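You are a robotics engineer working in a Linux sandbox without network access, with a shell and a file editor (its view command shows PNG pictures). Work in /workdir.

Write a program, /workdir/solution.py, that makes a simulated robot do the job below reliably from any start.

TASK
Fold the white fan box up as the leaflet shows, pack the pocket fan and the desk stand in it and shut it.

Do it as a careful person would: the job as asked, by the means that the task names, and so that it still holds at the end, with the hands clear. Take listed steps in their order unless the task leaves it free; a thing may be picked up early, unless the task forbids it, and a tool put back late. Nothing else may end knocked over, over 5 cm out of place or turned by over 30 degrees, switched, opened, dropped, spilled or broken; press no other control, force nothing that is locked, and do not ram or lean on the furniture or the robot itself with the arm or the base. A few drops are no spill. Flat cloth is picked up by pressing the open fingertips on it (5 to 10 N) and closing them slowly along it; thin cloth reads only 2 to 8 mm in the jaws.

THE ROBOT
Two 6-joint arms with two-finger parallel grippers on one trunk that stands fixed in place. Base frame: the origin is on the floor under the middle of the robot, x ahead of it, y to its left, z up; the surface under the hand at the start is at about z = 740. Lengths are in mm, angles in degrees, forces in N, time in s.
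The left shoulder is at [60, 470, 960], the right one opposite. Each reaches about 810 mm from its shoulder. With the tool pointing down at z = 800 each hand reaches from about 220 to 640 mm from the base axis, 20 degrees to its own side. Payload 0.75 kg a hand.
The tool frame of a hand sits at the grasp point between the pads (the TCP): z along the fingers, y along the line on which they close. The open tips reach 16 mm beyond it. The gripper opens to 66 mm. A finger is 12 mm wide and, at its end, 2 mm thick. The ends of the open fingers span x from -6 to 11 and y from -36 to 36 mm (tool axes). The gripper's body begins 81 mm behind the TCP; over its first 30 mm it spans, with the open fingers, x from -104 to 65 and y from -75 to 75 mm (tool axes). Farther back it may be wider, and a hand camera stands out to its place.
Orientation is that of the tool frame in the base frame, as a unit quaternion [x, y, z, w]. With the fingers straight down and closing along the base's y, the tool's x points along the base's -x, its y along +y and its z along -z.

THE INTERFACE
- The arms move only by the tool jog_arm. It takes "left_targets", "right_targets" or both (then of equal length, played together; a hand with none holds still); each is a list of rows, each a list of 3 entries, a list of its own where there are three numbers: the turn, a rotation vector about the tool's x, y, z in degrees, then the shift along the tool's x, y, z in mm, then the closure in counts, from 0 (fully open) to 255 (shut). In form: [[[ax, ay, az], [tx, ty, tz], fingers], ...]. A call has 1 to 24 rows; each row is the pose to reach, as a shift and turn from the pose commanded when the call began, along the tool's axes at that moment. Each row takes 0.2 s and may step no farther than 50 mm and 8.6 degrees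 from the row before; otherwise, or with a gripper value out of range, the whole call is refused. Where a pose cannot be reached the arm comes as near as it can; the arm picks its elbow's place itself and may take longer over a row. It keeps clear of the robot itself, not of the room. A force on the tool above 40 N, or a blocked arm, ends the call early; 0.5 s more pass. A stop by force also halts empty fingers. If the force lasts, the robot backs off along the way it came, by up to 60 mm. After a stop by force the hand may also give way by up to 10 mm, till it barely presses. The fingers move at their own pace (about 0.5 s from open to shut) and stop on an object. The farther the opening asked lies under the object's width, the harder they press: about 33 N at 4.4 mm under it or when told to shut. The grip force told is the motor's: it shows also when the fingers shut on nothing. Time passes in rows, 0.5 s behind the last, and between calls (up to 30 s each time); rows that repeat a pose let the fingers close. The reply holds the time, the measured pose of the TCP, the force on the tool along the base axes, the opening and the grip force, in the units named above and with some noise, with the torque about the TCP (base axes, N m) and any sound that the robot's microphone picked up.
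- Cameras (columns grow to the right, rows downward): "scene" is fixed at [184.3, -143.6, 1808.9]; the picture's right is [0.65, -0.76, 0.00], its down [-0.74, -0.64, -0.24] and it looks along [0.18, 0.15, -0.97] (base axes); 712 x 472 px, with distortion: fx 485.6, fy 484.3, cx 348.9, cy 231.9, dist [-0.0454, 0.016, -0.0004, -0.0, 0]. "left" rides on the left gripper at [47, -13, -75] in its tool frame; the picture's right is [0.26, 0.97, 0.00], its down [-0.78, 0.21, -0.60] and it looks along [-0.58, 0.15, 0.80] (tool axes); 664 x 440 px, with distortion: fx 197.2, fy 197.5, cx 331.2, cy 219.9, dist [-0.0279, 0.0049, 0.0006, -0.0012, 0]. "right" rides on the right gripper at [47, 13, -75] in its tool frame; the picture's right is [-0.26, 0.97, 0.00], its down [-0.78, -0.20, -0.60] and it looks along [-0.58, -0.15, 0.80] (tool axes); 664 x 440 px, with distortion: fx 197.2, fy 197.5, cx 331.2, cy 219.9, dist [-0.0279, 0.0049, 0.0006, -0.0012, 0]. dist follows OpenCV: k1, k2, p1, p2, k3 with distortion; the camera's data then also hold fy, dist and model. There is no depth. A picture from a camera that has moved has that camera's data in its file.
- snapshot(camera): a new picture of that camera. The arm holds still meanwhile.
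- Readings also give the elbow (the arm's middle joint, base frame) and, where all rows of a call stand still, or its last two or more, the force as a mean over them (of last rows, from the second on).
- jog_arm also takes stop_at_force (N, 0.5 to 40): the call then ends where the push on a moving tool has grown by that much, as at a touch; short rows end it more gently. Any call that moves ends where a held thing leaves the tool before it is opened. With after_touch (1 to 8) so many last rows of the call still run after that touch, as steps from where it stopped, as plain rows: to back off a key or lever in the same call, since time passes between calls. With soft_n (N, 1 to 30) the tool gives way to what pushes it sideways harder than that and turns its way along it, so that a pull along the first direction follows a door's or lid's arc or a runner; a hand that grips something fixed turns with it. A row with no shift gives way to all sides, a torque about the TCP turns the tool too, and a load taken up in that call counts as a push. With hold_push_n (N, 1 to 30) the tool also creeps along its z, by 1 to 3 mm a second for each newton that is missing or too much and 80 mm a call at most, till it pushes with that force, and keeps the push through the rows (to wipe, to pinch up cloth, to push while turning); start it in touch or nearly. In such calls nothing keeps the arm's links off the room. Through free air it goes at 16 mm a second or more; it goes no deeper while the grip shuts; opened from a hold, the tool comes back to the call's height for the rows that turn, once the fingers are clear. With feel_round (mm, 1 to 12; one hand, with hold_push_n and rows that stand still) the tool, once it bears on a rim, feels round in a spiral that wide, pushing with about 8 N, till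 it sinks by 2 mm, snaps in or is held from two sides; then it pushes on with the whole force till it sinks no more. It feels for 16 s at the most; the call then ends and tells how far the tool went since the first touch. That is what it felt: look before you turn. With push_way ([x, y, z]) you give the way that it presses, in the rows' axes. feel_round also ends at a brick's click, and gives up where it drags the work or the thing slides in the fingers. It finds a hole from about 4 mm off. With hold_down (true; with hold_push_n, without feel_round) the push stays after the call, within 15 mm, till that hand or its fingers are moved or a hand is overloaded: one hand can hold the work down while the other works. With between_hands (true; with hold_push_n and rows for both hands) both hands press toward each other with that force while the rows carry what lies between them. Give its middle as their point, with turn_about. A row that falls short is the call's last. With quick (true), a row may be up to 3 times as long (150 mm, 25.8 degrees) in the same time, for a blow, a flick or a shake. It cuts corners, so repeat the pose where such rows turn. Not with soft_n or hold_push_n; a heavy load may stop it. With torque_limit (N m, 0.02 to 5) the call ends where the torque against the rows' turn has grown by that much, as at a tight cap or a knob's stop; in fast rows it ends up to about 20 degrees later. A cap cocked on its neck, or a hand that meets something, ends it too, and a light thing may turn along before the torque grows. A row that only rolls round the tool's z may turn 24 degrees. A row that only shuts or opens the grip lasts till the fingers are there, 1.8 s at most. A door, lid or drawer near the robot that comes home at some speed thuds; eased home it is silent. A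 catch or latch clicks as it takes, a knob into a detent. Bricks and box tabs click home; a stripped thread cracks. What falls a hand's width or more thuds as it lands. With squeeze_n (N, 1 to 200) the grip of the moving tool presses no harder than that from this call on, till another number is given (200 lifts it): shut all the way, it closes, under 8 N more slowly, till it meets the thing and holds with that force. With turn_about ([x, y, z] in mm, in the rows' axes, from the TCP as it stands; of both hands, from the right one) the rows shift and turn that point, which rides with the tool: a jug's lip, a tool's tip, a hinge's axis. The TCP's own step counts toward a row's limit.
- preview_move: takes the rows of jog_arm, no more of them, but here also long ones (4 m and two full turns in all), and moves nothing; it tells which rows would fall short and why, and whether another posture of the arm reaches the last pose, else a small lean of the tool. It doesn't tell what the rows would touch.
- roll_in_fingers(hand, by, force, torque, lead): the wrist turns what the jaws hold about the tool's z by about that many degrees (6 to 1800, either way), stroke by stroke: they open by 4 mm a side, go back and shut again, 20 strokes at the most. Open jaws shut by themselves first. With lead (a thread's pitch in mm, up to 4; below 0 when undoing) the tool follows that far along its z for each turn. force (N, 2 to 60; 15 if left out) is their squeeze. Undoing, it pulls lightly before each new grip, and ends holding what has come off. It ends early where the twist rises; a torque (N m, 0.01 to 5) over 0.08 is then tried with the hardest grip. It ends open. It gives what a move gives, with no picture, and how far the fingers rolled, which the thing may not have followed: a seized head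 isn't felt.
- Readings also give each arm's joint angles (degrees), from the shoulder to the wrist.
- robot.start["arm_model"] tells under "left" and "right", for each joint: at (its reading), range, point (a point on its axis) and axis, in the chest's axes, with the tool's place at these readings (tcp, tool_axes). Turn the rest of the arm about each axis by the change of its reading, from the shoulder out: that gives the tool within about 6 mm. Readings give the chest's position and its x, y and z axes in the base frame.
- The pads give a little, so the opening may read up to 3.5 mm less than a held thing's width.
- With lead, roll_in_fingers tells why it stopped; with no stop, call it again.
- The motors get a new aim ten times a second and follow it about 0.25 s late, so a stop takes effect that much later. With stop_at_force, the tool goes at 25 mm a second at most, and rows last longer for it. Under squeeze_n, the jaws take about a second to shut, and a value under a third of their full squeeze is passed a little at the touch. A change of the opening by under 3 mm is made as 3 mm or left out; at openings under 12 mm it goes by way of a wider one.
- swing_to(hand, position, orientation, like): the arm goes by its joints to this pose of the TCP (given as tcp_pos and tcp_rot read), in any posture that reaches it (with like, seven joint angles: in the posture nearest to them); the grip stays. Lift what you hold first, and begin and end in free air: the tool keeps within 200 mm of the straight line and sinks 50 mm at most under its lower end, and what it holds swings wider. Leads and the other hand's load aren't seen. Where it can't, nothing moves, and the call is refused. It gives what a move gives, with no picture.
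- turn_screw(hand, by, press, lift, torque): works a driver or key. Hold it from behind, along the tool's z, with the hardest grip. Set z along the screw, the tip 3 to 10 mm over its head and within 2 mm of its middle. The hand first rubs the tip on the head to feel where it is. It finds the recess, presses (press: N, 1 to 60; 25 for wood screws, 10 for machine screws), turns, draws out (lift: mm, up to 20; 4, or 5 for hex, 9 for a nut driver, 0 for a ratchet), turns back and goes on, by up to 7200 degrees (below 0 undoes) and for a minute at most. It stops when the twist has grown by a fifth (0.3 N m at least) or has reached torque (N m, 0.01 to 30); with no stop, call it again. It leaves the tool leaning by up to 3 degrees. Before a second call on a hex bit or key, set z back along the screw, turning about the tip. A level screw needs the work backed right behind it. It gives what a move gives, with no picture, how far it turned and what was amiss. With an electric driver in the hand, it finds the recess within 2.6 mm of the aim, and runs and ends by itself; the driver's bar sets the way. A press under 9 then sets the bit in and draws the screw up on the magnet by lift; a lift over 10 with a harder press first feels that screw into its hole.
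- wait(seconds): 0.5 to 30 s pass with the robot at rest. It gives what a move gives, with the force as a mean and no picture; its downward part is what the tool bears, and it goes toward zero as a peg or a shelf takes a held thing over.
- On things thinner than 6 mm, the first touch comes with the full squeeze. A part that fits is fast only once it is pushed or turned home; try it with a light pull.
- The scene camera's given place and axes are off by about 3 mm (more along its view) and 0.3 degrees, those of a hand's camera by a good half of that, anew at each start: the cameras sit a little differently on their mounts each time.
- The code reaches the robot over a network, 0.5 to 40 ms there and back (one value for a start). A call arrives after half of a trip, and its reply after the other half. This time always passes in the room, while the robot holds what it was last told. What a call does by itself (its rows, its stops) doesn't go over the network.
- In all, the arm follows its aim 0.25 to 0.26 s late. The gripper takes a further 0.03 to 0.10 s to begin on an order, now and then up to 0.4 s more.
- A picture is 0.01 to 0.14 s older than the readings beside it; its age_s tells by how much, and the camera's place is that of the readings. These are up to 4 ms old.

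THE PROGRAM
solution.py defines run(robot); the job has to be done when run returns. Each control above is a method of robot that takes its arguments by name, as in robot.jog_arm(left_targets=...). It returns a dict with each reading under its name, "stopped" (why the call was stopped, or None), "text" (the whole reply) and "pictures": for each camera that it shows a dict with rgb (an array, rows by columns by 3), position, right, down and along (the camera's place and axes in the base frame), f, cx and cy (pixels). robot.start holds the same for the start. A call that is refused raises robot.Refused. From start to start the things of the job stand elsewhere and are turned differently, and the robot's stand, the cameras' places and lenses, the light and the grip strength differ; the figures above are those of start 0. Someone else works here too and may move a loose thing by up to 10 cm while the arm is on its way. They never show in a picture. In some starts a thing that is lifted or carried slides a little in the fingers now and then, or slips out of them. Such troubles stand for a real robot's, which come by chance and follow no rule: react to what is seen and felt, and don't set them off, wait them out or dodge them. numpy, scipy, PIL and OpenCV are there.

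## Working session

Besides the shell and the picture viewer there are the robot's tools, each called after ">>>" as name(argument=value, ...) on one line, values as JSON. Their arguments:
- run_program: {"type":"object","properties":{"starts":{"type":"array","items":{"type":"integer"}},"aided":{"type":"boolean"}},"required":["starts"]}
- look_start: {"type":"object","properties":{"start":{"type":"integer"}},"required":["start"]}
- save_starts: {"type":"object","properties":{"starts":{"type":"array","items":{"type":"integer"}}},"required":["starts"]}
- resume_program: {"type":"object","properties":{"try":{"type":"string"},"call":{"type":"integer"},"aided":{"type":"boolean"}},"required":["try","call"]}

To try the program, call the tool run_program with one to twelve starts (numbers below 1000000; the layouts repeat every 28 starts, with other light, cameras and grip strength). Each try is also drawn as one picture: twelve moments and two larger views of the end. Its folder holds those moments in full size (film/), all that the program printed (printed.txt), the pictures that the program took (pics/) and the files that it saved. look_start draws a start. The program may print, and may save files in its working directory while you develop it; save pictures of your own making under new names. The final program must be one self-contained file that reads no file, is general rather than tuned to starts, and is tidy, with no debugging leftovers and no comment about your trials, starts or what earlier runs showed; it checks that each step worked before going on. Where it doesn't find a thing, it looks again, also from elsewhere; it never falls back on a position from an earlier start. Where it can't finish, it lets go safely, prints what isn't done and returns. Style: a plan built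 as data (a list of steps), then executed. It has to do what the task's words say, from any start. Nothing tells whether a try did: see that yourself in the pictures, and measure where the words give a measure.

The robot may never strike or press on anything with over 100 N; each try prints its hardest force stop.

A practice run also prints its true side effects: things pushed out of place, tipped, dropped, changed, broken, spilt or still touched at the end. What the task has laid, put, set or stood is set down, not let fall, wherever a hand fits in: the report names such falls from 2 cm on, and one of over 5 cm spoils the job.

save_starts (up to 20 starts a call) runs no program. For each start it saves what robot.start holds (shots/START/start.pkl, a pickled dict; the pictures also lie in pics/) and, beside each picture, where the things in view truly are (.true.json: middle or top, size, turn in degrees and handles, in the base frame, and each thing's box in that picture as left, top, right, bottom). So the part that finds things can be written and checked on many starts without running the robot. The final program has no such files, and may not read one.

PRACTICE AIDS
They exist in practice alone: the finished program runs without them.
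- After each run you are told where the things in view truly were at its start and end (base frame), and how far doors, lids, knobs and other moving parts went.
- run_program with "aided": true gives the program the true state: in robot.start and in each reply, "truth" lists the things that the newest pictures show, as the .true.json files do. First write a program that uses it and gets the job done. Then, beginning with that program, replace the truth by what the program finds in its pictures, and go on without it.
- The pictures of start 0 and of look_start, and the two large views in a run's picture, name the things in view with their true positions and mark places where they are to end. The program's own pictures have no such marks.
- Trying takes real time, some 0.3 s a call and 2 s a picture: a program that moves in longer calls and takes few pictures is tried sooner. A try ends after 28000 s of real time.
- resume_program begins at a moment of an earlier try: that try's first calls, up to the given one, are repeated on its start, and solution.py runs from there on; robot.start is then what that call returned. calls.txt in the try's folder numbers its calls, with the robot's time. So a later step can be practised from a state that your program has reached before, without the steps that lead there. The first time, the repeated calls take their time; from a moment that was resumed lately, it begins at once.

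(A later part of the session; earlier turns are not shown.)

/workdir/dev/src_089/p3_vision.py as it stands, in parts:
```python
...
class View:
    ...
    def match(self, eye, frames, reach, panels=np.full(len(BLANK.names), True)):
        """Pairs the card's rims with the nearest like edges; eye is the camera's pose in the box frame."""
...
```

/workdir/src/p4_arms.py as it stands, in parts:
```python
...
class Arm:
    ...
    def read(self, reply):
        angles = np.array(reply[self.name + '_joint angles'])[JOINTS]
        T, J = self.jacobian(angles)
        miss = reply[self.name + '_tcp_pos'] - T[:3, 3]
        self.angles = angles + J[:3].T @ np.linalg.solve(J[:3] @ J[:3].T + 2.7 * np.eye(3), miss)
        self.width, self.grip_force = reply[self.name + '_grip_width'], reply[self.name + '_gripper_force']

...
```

>>> run_program(starts=[2,4,6,7,14,10], aided=true)

```text
start 2: the program ran to its end; ended at 994 s after 656 calls; force stops 0; side effects: none; picture: runs/093_start2/film.png
truly, at the start (base frame, mm): white fan box middle [375.0, -26.0, 741.0], turned -167.0 degrees; pocket fan middle [323.0, 261.0, 751.0], turned -120.0 degrees; white fan box inside top [376.0, -28.0, 743.0], turned -167.0 degrees; desk stand middle [457.0, -394.0, 748.0], turned 88.0 degrees; white fan box wall top middle [347.0, 91.0, 741.0], turned to -0.0 degrees (shut 90.0, open 0.0); white fan box front wall middle [354.0, 62.0, 741.0], turned to -0.0 degrees (shut 90.0, open 0.0); white fan box inner wall middle [340.0, 120.0, 741.0], turned to -0.0 degrees (shut 90.0, open 0.0); white fan box lid middle [416.0, -198.0, 741.0], turned to -0.0 degrees (shut 90.0, open 0.0); white fan box lid flap middle [435.0, -277.0, 741.0], turned to -0.0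 degrees (shut 90.0, open 0.0); white fan box right lid wing middle [279.0, -233.0, 741.0], turned to 0.0 degrees (shut 90.0, open 0.0); white fan box back wall middle [396.0, -114.0, 741.0], turned to -0.0 degrees (shut 90.0, open 0.0); white fan box right front ear middle [206.0, 26.0, 741.0], turned to -0.0 degrees (shut 90.0, open 0.0); white fan box left front ear middle [503.0, 97.0, 741.0], turned to -0.0 degrees (shut 90.0, open 0.0); white fan box right back ear middle [247.0, -149.0, 741.0], turned to 0.0 degrees (shut 90.0, open 0.0); white fan box right side middle [226.0, -62.0, 741.0], turned to 0.0 degrees (shut 90.0, open 0.0); white fan box left side middle [524.0, 9.0, 741.0], turned to 0.0 degrees (shut 90.0, open 0.0)
truly, at the end (base frame, mm): white fan box middle [400.0, 32.0, 741.0], turned -170.0 degrees; pocket fan middle [419.0, 15.0, 754.0], turned -157.0 degrees; white fan box inside top [401.0, 30.0, 743.0], turned -170.0 degrees; desk stand middle [353.0, 44.0, 751.0], turned 158.0 degrees; white fan box lid flap middle [439.0, -180.0, 846.0], turned to 57.9 degrees (shut 90.0, open 0.0); white fan box right lid wing middle [311.0, -143.0, 814.0], turned to 97.5 degrees (shut 90.0, open 0.0); white fan box lid middle [430.0, -128.0, 795.0], turned to 0.3 degrees (shut 90.0, open 0.0); white fan box wall top middle [389.0, 92.0, 795.0], turned to 90.0 degrees (shut 90.0, open 0.0); white fan box front wall middle [389.0, 95.0, 768.0], turned to 89.5 degrees (shut 90.0, open 0.0); white fan box inner wall middle [390.0, 88.0, 769.0], turned to 89.2 degrees (shut 90.0, open 0.0); white fan box right back ear middle [316.0, -45.0, 768.0], turned to 90.5 degrees (shut 90.0, open 0.0); white fan box left lid wing middle [546.0, -100.0, 814.0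], turned to 97.8 degrees (shut 90.0, open 0.0); white fan box back wall middle [416.0, -54.0, 754.0], turned to 28.4 degrees (shut 90.0, open 0.0); white fan box right side middle [276.0, 9.0, 768.0], turned to 89.6 degrees (shut 90.0, open 0.0)
truly, parts that move: white fan box wall top turns from 90 (shut) to 0 (open) degrees: -0 at the start, -0 to 93.3 on the way, 90 at the end; white fan box front wall turns from 90 (shut) to 0 (open) degrees: -0 at the start, -0.1 to 90.6 on the way, 89.5 at the end; white fan box inner wall turns from 90 (shut) to 0 (open) degrees: -0 at the start, -0.1 to 132.1 on the way, 89.2 at the end; white fan box lid turns from 90 (shut) to 0 (open) degrees: -0 at the start, -0.2 to 9.7 on the way, 0.3 at the end; white fan box lid flap turns from 90 (shut) to 0 (open) degrees: -0 at the start, -0 to 103.1 on the way, 57.9 at the end; white fan box right lid wing turns from 90 (shut) to 0 (open) degrees: 0 at the start, 0 to 166.9 on the way, 97.5 at the end; white fan box back wall turns from 90 (shut) to 0 (open) degrees: -0 at the start, -0 to 62.2 on the way, 28.4 at the end; white fan box right front ear turns from 90 (shut) to 0 (open) degrees: -0 at the start, -23.6 to 152 on the way, 89.6 at the end

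start 4: the program ran to its end; ended at 738 s after 470 calls; force stops 0; side effects: none; picture: runs/093_start4/film.png
truly, at the start (base frame, mm): white fan box middle [406.0, 70.0, 741.0], turned 172.0 degrees; pocket fan middle [342.0, 328.0, 751.0], turned 158.0 degrees; white fan box inside top [406.0, 68.0, 743.0], turned 172.0 degrees; desk stand middle [384.0, -337.0, 748.0], turned 35.0 degrees; white fan box lid middle [383.0, -105.0, 741.0], turned to -0.0 degrees (shut 90.0, open 0.0); white fan box lid flap middle [373.0, -185.0, 741.0], turned to -0.0 degrees (shut 90.0, open 0.0); white fan box inner wall middle [426.0, 219.0, 741.0], turned to -0.0 degrees (shut 90.0, open 0.0); white fan box right lid wing middle [243.0, -89.0, 741.0], turned to 0.0 degrees (shut 90.0, open 0.0); white fan box back wall middle [395.0, -20.0, 741.0], turned to -0.0 degrees (shut 90.0, open 0.0); white fan box wall top middle [422.0, 190.0, 741.0], turned to -0.0 degrees (shut 90.0, open 0.0); white fan box right back ear middle [243.0, 1.0, 741.0], turned to 0.0 degrees (shut 90.0, open 0.0); white fan box front wall middle [418.0, 160.0, 741.0], turned to -0.0 degrees (shut 90.0, open 0.0); white fan box left lid wing middle [523.0, -126.0, 741.0], turned to 0.0 degrees (shut 90.0, open 0.0); white fan box left front ear middle [570.0, 139.0, 741.0], turned to -0.0 degrees (shut 90.0, open 0.0); white fan box right side middle [255.0, 90.0, 741.0], turned to 0.0 degrees (shut 90.0, open 0.0); white fan box left back ear middle [546.0, -39.0, 741.0], turned to 0.0 degrees (shut 90.0, open 0.0)
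truly, at the end (base frame, mm): white fan box middle [321.0, 331.0, 764.0], turned 176.0 degrees; white fan box inside top [320.0, 329.0, 766.0], turned 176.0 degrees; desk stand middle [384.0, -337.0, 748.0], turned 35.0 degrees; white fan box inner wall middle [323.0, 399.0, 824.0], turned to 54.7 degrees (shut 90.0, open 0.0); white fan box wall top middle [326.0, 425.0, 814.0], turned to 55.8 degrees (shut 90.0, open 0.0); white fan box front wall middle [326.0, 410.0, 789.0], turned to 49.9 degrees (shut 90.0, open 0.0); white fan box right side middle [192.0, 339.0, 786.0], turned to 87.0 degrees (shut 90.0, open 0.0); white fan box left side middle [446.0, 319.0, 796.0], turned to 87.8 degrees (shut 90.0, open 0.0); white fan box left back ear middle [413.0, 262.0, 793.0], turned to 92.3 degrees (shut 90.0, open 0.0); white fan box right back ear middle [216.0, 273.0, 785.0], turned to 83.6 degrees (shut 90.0, open 0.0); white fan box back wall middle [314.0, 240.0, 759.0], turned to -0.9 degrees (shut 90.0, open 0.0); white fan box lid middle [308.0, 155.0, 753.0], turned to -0.3 degrees (shut 90.0, open 0.0); white fan box right lid wing middle [166.0, 163.0, 747.0], turned to -0.1 degrees (shut 90.0, open 0.0); white fan box left lid wing middle [448.0, 141.0, 758.0], turned to -0.0 degrees (shut 90.0, open 0.0); white fan box lid flap middle [302.0, 74.0, 747.0], turned to 0.7 degrees (shut 90.0, open 0.0)
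truly, parts that move: white fan box lid turns from 90 (shut) to 0 (open) degrees: -0 at the start, -0.9 to 2 on the way, -0.3 at the end; white fan box lid flap turns from 90 (shut) to 0 (open) degrees: -0 at the start, -0 to 0.7 on the way, 0.7 at the end; white fan box inner wall turns from 90 (shut) to 0 (open) degrees: -0 at the start, -0.2 to 97.6 on the way, 54.7 at the end; white fan box right lid wing turns from 90 (shut) to 0 (open) degrees: 0 at the start, -0.1 to 0.1 on the way, -0.1 at the end; white fan box back wall turns from 90 (shut) to 0 (open) degrees: -0 at the start, -0.9 to 2.3 on the way, -0.9 at the end; white fan box wall top turns from 90 (shut) to 0 (open) degrees: -0 at the start, -0 to 97.5 on the way, 55.8 at the end; white fan box right back ear turns from 90 (shut) to 0 (open) degrees: 0 at the start, -25.1 to 158.6 on the way, 83.6 at the end; white fan box front wall turns from 90 (shut) to 0 (open) degrees: -0 at the start, -0.1 to 90.5 on the way, 49.9 at the end

start 6: the program ran to its end; ended at 966 s after 643 calls; force stops 0; side effects: none; picture: runs/093_start6/film.png
truly, at the start (base frame, mm): white fan box middle [390.0, 84.0, 741.0], turned -176.0 degrees; pocket fan middle [424.0, 479.0, 751.0], turned 21.0 degrees; white fan box inside top [390.0, 82.0, 743.0], turned -176.0 degrees; desk stand middle [328.0, -264.0, 748.0], turned -4.0 degrees; white fan box inner wall middle [381.0, 233.0, 741.0], turned to -0.0 degrees (shut 90.0, open 0.0); white fan box wall top middle [382.0, 204.0, 741.0], turned to -0.0 degrees (shut 90.0, open 0.0); white fan box front wall middle [384.0, 174.0, 741.0], turned to -0.0 degrees (shut 90.0, open 0.0); white fan box right lid wing middle [260.0, -104.0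, 741.0], turned to 0.0 degrees (shut 90.0, open 0.0); white fan box right front ear middle [232.0, 164.0, 741.0], turned to -0.0 degrees (shut 90.0, open 0.0); white fan box right back ear middle [243.0, -16.0, 741.0], turned to 0.0 degrees (shut 90.0, open 0.0); white fan box left front ear middle [537.0, 183.0, 741.0], turned to -0.0 degrees (shut 90.0, open 0.0); white fan box lid middle [401.0, -92.0, 741.0], turned to -0.0 degrees (shut 90.0, open 0.0); white fan box back wall middle [396.0, -7.0, 741.0], turned to -0.0 degrees (shut 90.0, open 0.0); white fan box right side middle [237.0, 74.0, 741.0], turned to 0.0 degrees (shut 90.0, open 0.0); white fan box lid flap middle [406.0, -173.0, 741.0], turned to -0.0 degrees (shut 90.0, open 0.0); white fan box left side middle [543.0, 93.0, 741.0], turned to 0.0 degrees (shut 90.0, open 0.0)
truly, at the end (base frame, mm): white fan box middle [406.0, 35.0, 741.0], turned -168.0 degrees; pocket fan middle [392.0, 15.0, 754.0], turned -2.0 degrees; white fan box inside top [406.0, 34.0, 743.0], turned -168.0 degrees; desk stand middle [334.0, -389.0, 748.0], turned -4.0 degrees; white fan box right lid wing middle [325.0, -164.0, 761.0], turned to 97.0 degrees (shut 90.0, open 0.0); white fan box lid flap middle [456.0, -208.0, 759.0], turned to 52.5 degrees (shut 90.0, open 0.0); white fan box wall top middle [393.0, 95.0, 794.0], turned to 92.9 degrees (shut 90.0, open 0.0); white fan box lid middle [442.0, -137.0, 742.0], turned to 0.1 degrees (shut 90.0, open 0.0); white fan box front wall middle [392.0, 98.0, 768.0], turned to 89.5 degrees (shut 90.0, open 0.0); white fan box inner wall middle [394.0, 91.0, 768.0], turned to 86.3 degrees (shut 90.0, open 0.0); white fan box right back ear middle [323.0, -44.0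, 767.0], turned to 89.3 degrees (shut 90.0, open 0.0); white fan box back wall middle [424.0, -53.0, 741.0], turned to -0.0 degrees (shut 90.0, open 0.0); white fan box left lid wing middle [559.0, -116.0, 761.0], turned to 96.5 degrees (shut 90.0, open 0.0); white fan box right side middle [282.0, 10.0, 768.0], turned to 91.0 degrees (shut 90.0, open 0.0)
truly, parts that move: white fan box inner wall turns from 90 (shut) to 0 (open) degrees: -0 at the start, -0 to 109.4 on the way, 86.3 at the end; white fan box wall top turns from 90 (shut) to 0 (open) degrees: -0 at the start, -0 to 97.4 on the way, 92.9 at the end; white fan box front wall turns from 90 (shut) to 0 (open) degrees: -0 at the start, -0.1 to 90.5 on the way, 89.5 at the end; white fan box right lid wing turns from 90 (shut) to 0 (open) degrees: 0 at the start, 0 to 168.6 on the way, 97 at the end; white fan box right front ear turns from 90 (shut) to 0 (open) degrees: -0 at the start, -21.9 to 153 on the way, 89.6 at the end; white fan box right back ear turns from 90 (shut) to 0 (open) degrees: 0 at the start, -21.9 to 158.2 on the way, 89.3 at the end; white fan box left front ear turns from 90 (shut) to 0 (open) degrees: -0 at the start, -28.3 to 153.9 on the way, 89.6 at the end; white fan box lid turns from 90 (shut) to 0 (open) degrees: -0 at the start, -0.1 to 4 on the way, 0.1 at the end

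start 7: the program ran to its end; ended at 1054 s after 698 calls; force stops 0; side effects: none; picture: runs/093_start7/film.png
truly, at the start (base frame, mm): white fan box middle [398.0, 30.0, 741.0], turned 155.0 degrees; pocket fan middle [339.0, 436.0, 751.0], turned 62.0 degrees; white fan box inside top [397.0, 29.0, 743.0], turned 155.0 degrees; desk stand middle [518.0, -313.0, 748.0], turned -59.0 degrees; white fan box back wall middle [360.0, -52.0, 741.0], turned to -0.0 degrees (shut 90.0, open 0.0); white fan box lid middle [324.0, -130.0, 741.0], turned to -0.0 degrees (shut 90.0, open 0.0); white fan box lid flap middle [290.0, -204.0, 741.0], turned to -0.0 degrees (shut 90.0, open 0.0); white fan box right lid wing middle [194.0, -74.0, 741.0], turned to 0.0 degrees (shut 90.0, open 0.0); white fan box right back ear middle [221.0, 12.0, 741.0], turned to 0.0 degrees (shut 90.0, open 0.0); white fan box left lid wing middle [452.0, -192.0, 741.0], turned to 0.0 degrees (shut 90.0, open 0.0); white fan box left back ear middle [499.0, -116.0, 741.0], turned to 0.0 degrees (shut 90.0, open 0.0); white fan box right side middle [258.0, 94.0, 741.0], turned to 0.0 degrees (shut 90.0, open 0.0); white fan box left side middle [537.0, -34.0, 741.0], turned to 0.0 degrees (shut 90.0, open 0.0); white fan box front wall middle [435.0, 113.0, 741.0], turned to -0.0 degrees (shut 90.0, open 0.0); white fan box right front ear middle [296.0, 176.0, 741.0], turned to -0.0 degrees (shut 90.0, open 0.0); white fan box wall top middle [448.0, 140.0, 741.0], turned to -0.0 degrees (shut 90.0, open 0.0)
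truly, at the end (base frame, mm): white fan box middle [400.0, 39.0, 741.0], turned -168.0 degrees; white fan box wall top middle [388.0, 99.0, 795.0], turned to 90.2 degrees (shut 90.0, open 0.0); white fan box front wall middle [387.0, 103.0, 768.0], turned to 89.5 degrees (shut 90.0, open 0.0); white fan box lid flap middle [390.0, 91.0, 777.0], turned to 89.4 degrees (shut 90.0, open 0.0); white fan box inner wall middle [389.0, 96.0, 768.0], turned to 89.0 degrees (shut 90.0, open 0.0); white fan box right back ear middle [317.0, -40.0, 768.0], turned to 89.5 degrees (shut 90.0, open 0.0); white fan box lid middle [402.0, 32.0, 797.0], turned to 90.0 degrees (shut 90.0, open 0.0); white fan box right lid wing middle [284.0, 12.0, 778.0], turned to 96.6 degrees (shut 90.0, open 0.0); white fan box back wall middle [413.0, -25.0, 768.0], turned to 87.5 degrees (shut 90.0, open 0.0); white fan box right side middle [276.0, 14.0, 768.0], turned to 89.6 degrees (shut 90.0, open 0.0)
truly, parts that move: white fan box back wall turns from 90 (shut) to 0 (open) degrees: -0 at the start, -0 to 90.6 on the way, 87.5 at the end; white fan box lid turns from 90 (shut) to 0 (open) degrees: -0 at the start, -0.1 to 90 on the way, 90 at the end; white fan box lid flap turns from 90 (shut) to 0 (open) degrees: -0 at the start, -0 to 108.7 on the way, 89.4 at the end; white fan box right lid wing turns from 90 (shut) to 0 (open) degrees: 0 at the start, 0 to 171.7 on the way, 96.6 at the end; white fan box right back ear turns from 90 (shut) to 0 (open) degrees: 0 at the start, -25.9 to 157.8 on the way, 89.5 at the end; white fan box left lid wing turns from 90 (shut) to 0 (open) degrees: 0 at the start, 0 to 172 on the way, 98.6 at the end; white fan box left back ear turns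 from 90 (shut) to 0 (open) degrees: 0 at the start, -33 to 161.6 on the way, 89.5 at the end; white fan box right side turns from 90 (shut) to 0 (open) degrees: 0 at the start, 0 to 145.6 on the way, 89.6 at the end

start 14: the program ran to its end; ended at 1038 s after 660 calls; force stops 0; side effects: none; picture: runs/093_start14/film.png
truly, at the start (base frame, mm): white fan box middle [364.0, -93.0, 741.0], turned 171.0 degrees; pocket fan middle [349.0, 266.0, 751.0], turned -75.0 degrees; white fan box inside top [363.0, -95.0, 743.0], turned 171.0 degrees; desk stand middle [295.0, -491.0, 748.0], turned -172.0 degrees; white fan box lid flap middle [324.0, -347.0, 741.0], turned to -0.0 degrees (shut 90.0, open 0.0); white fan box lid middle [336.0, -267.0, 741.0], turned to -0.0 degrees (shut 90.0, open 0.0); white fan box left lid wing middle [476.0, -292.0, 741.0], turned to 0.0 degrees (shut 90.0, open 0.0); white fan box right front ear middle [226.0, 20.0, 741.0], turned to -0.0 degrees (shut 90.0, open 0.0); white fan box back wall middle [350.0, -183.0, 741.0], turned to -0.0 degrees (shut 90.0, open 0.0); white fan box front wall middle [378.0, -3.0, 741.0], turned to -0.0 degrees (shut 90.0, open 0.0); white fan box wall top middle [382.0, 26.0, 741.0], turned to -0.0 degrees (shut 90.0, open 0.0); white fan box right side middle [212.0, -69.0, 741.0], turned to 0.0 degrees (shut 90.0, open 0.0); white fan box inner wall middle [387.0, 55.0, 741.0], turned to -0.0 degrees (shut 90.0, open 0.0); white fan box right lid wing middle [196.0, -248.0, 741.0], turned to 0.0 degrees (shut 90.0, open 0.0); white fan box left back ear middle [501.0, -206.0, 741.0], turned to 0.0 degrees (shut 90.0, open 0.0); white fan box right back ear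 middle [199.0, -158.0, 741.0], turned to 0.0 degrees (shut 90.0, open 0.0)
truly, at the end (base frame, mm): white fan box middle [396.0, 38.0, 741.0], turned -170.0 degrees; white fan box wall top middle [386.0, 98.0, 795.0], turned to 89.4 degrees (shut 90.0, open 0.0); white fan box front wall middle [385.0, 102.0, 768.0], turned to 89.5 degrees (shut 90.0, open 0.0); white fan box lid flap middle [387.0, 90.0, 781.0], turned to 90.5 degrees (shut 90.0, open 0.0); white fan box right back ear middle [311.0, -39.0, 768.0], turned to 89.4 degrees (shut 90.0, open 0.0); white fan box lid middle [398.0, 31.0, 799.0], turned to 88.5 degrees (shut 90.0, open 0.0); leaflet middle [659.0, -195.0, 873.0], turned -92.0 degrees; white fan box right lid wing middle [278.0, 14.0, 780.0], turned to 94.8 degrees (shut 90.0, open 0.0); white fan box back wall middle [408.0, -26.0, 768.0], turned to 87.3 degrees (shut 90.0, open 0.0); white fan box right side middle [272.0, 16.0, 768.0], turned to 89.7 degrees (shut 90.0, open 0.0)
truly, parts that move: white fan box lid flap turns from 90 (shut) to 0 (open) degrees: -0 at the start, -0 to 108.5 on the way, 90.5 at the end; white fan box lid turns from 90 (shut) to 0 (open) degrees: -0 at the start, -0.1 to 88.5 on the way, 88.5 at the end; white fan box left lid wing turns from 90 (shut) to 0 (open) degrees: 0 at the start, 0 to 172 on the way, 99 at the end; white fan box right front ear turns from 90 (shut) to 0 (open) degrees: -0 at the start, -27.9 to 154 on the way, 89.6 at the end; white fan box back wall turns from 90 (shut) to 0 (open) degrees: -0 at the start, -0 to 90.5 on the way, 87.3 at the end; white fan box front wall turns from 90 (shut) to 0 (open) degrees: -0 at the start, -0.1 to 90.6 on the way, 89.5 at the end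; white fan box wall top turns from 90 (shut) to 0 (open) degrees: -0 at the start, -1.3 to 94 on the way, 89.4 at the end; white fan box right side turns from 90 (shut) to 0 (open) degrees: 0 at the start, 0 to 146.5 on the way, 89.7 at the end

start 10: the program ran to its end; ended at 930 s after 607 calls; force stops 0; side effects: none; picture: runs/093_start10/film.png
truly, at the start (base frame, mm): white fan box middle [415.0, 102.0, 741.0], turned 169.0 degrees; pocket fan middle [430.0, 436.0, 751.0], turned -28.0 degrees; white fan box inside top [415.0, 101.0, 743.0], turned 169.0 degrees; desk stand middle [379.0, -247.0, 748.0], turned 49.0 degrees; white fan box right front ear middle [281.0, 219.0, 741.0], turned to -0.0 degrees (shut 90.0, open 0.0); white fan box front wall middle [432.0, 192.0, 741.0], turned to -0.0 degrees (shut 90.0, open 0.0); white fan box wall top middle [437.0, 221.0, 741.0], turned to -0.0 degrees (shut 90.0, open 0.0); white fan box inner wall middle [443.0, 250.0, 741.0], turned to -0.0 degrees (shut 90.0, open 0.0); white fan box right lid wing middle [243.0, -48.0, 741.0], turned to 0.0 degrees (shut 90.0, open 0.0); white fan box right side middle [265.0, 131.0, 741.0], turned to 0.0 degrees (shut 90.0, open 0.0); white fan box right back ear middle [248.0, 42.0, 741.0], turned to 0.0 degrees (shut 90.0, open 0.0); white fan box lid middle [383.0, -71.0, 741.0], turned to -0.0 degrees (shut 90.0, open 0.0); white fan box back wall middle [399.0, 13.0, 741.0], turned to -0.0 degrees (shut 90.0, open 0.0); white fan box lid flap middle [368.0, -151.0, 741.0], turned to -0.0 degrees (shut 90.0, open 0.0); white fan box left front ear middle [582.0, 163.0, 741.0], turned to -0.0 degrees (shut 90.0, open 0.0); white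 fan box left side middle [566.0, 74.0, 741.0], turned to 0.0 degrees (shut 90.0, open 0.0)
truly, at the end (base frame, mm): white fan box middle [402.0, 30.0, 741.0], turned -170.0 degrees; pocket fan middle [392.0, 10.0, 754.0], turned -2.0 degrees; white fan box inside top [402.0, 28.0, 743.0], turned -170.0 degrees; desk stand middle [377.0, -390.0, 748.0], turned 50.0 degrees; white fan box right lid wing middle [315.0, -168.0, 761.0], turned to 97.3 degrees (shut 90.0, open 0.0); white fan box lid flap middle [445.0, -214.0, 760.0], turned to 56.7 degrees (shut 90.0, open 0.0); white fan box wall top middle [391.0, 90.0, 795.0], turned to 90.5 degrees (shut 90.0, open 0.0); white fan box lid middle [433.0, -144.0, 742.0], turned to 0.1 degrees (shut 90.0, open 0.0); white fan box front wall middle [391.0, 93.0, 768.0], turned to 89.5 degrees (shut 90.0, open 0.0); white fan box inner wall middle [392.0, 86.0, 768.0], turned to 88.7 degrees (shut 90.0, open 0.0); white fan box right back ear middle [317.0, -47.0, 768.0], turned to 90.1 degrees (shut 90.0, open 0.0); white fan box left lid wing middle [552.0, -126.0, 761.0], turned to 94.9 degrees (shut 90.0, open 0.0); white fan box back wall middle [418.0, -60.0, 741.0], turned to -0.0 degrees (shut 90.0, open 0.0); white fan box right side middle [277.0, 8.0, 768.0], turned to 89.7 degrees (shut 90.0, open 0.0)
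truly, parts that move: white fan box right front ear turns from 90 (shut) to 0 (open) degrees: -0 at the start, -24.8 to 149.4 on the way, 89.6 at the end; white fan box front wall turns from 90 (shut) to 0 (open) degrees: -0 at the start, -0.1 to 90.6 on the way, 89.5 at the end; white fan box wall top turns from 90 (shut) to 0 (open) degrees: -0 at the start, -0.1 to 93.8 on the way, 90.5 at the end; white fan box inner wall turns from 90 (shut) to 0 (open) degrees: -0 at the start, -0 to 127 on the way, 88.7 at the end; white fan box right lid wing turns from 90 (shut) to 0 (open) degrees: 0 at the start, 0 to 169.2 on the way, 97.3 at the end; white fan box right side turns from 90 (shut) to 0 (open) degrees: 0 at the start, 0 to 145.2 on the way, 89.7 at the end; white fan box right back ear turns from 90 (shut) to 0 (open) degrees: 0 at the start, -24.8 to 158.3 on the way, 90.1 at the end; white fan box lid turns from 90 (shut) to 0 (open) degrees: -0 at the start, -0.8 to 5.8 on the way, 0.1 at the end
```

```bash
cd /workdir; cat > dev/s <<'E'
#!/bin/bash
# dev/s RUN : one line per run + troubles + repeated steps
cd /workdir
for d in runs/$1*; do python3 - $d <<'P'
import sys,re
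L=open(sys.argv[1]+'/out.txt').read().split('\n');o=[];step=None;n=0;starts=[]
for l in L:
    m=re.match(r'(\d+) == (\d+)',l)
    if m:starts.append((int(m[2]),int(m[1])));step=m[2]
    if '!!' in l or ('>> ' in l and 'heard' in l and 'click' not in l):o.append(f'   [{step}] '+l[:170])
print('##',sys.argv[1][5:],'DONE' if any('== DONE' in l for l in L) else 'FAIL',' '.join(f'{k}@{n}' for k,n in starts))
last=None
for x in o[:int(12)]:print(x)
P
done
E
chmod +x dev/s; dev/s 093
```

```text
## 093_start10 FAIL 0@0 1@39 2@56 3@123 4@176 5@206 6@224 7@243 8@261 9@276 10@291 11@329 12@352 13@374 14@419 15@454 16@502 17@540 18@566
   [18] 567 !! trouble still_there:378 the right arm cannot reach [ 356. -330.  868.]
   [18] 577 !! trouble still_there:378 the right arm cannot reach [ 356. -330.  868.]
   [18] 587 !! trouble still_there:378 the right arm cannot reach [ 356. -330.  868.]
   [18] 597 !! trouble still_there:378 the right arm cannot reach [ 356. -330.  868.]
   [18] 602 !! FAILED the right arm cannot reach [ 356. -330.  868.]
## 093_start14 DONE 0@0 1@39 2@57 3@108 4@161 5@190 6@209 7@227 8@245 9@260 10@275 11@326 12@349 13@371 14@413 15@448 16@496 17@531 18@556 19@577 20@598
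   [20] 600 !! trouble glance:98 the box is no longer where it was
   [20] 646 !! trouble tuck_flap:558 the flap is not behind the front wall
## 093_start2 FAIL 0@0 1@39 2@56 3@124 4@178 5@208 6@226 7@246 8@264 9@279 10@294 11@332 12@355 13@377 14@420 15@455 16@504 17@543 18@569 19@590 20@611
   [20] 613 !! trouble glance:98 the box is no longer where it was
   [20] 624 !! trouble glance:98 the box is no longer where it was
   [20] 635 !! trouble glance:98 the box is no longer where it was
   [20] 646 !! trouble glance:98 the box is no longer where it was
   [20] 651 !! FAILED the box is no longer where it was
## 093_start4 FAIL 0@0 1@39 2@43 3@94 4@148 5@179 6@197 7@217 8@236 9@251 10@266 11@304 12@327 13@349
   [13] 371 !! trouble roll_front:327 the inner wall is not pinched against the front wall
   [13] 402 !! trouble roll_front:327 the inner wall is not pinched against the front wall
   [13] 447 !! trouble roll_front:327 the inner wall is not pinched against the front wall
   [13] 453 >> heard: thud
   [13] 460 !! trouble survey:92 the box does not look as it should
   [13] 465 !! FAILED the box does not look as it should
## 093_start6 FAIL 0@0 1@39 2@58 3@113 4@168 5@199 6@218 7@238 8@256 9@271 10@286 11@324 12@347 13@369 14@441 15@491 16@538 17@577 18@602
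   [13] 392 !! trouble roll_front:327 the inner wall is not pinched against the front wall
   [18] 603 !! trouble still_there:378 the right arm cannot reach [ 309. -354.  864.]
   [18] 613 !! trouble still_there:378 the right arm cannot reach [ 309. -354.  864.]
   [18] 623 !! trouble still_there:378 the right arm cannot reach [ 309. -354.  864.]
   [18] 633 !! trouble still_there:378 the right arm cannot reach [ 309. -354.  864.]
   [18] 638 !! FAILED the right arm cannot reach [ 309. -354.  864.]
## 093_start7 DONE 0@0 1@39 2@43 3@141 4@194 5@225 6@243 7@263 8@281 9@296 10@311 11@348 12@371 13@419 14@462 15@497 16@545 17@580 18@606 19@626 20@647
   [20] 684 !! trouble tuck_flap:558 the flap is not behind the front wall
```

```bash
cd /workdir; ls; wc -l src/*.py
```

```text
dev
pics
runs
shots
solution.py
src
start0
   94 src/p1_geometry.py
  140 src/p2_blank.py
  236 src/p3_vision.py
  256 src/p4_arms.py
  169 src/p5_job.py
  573 src/p6_handling.py
   88 src/p7_plan.py
 1556 total
```

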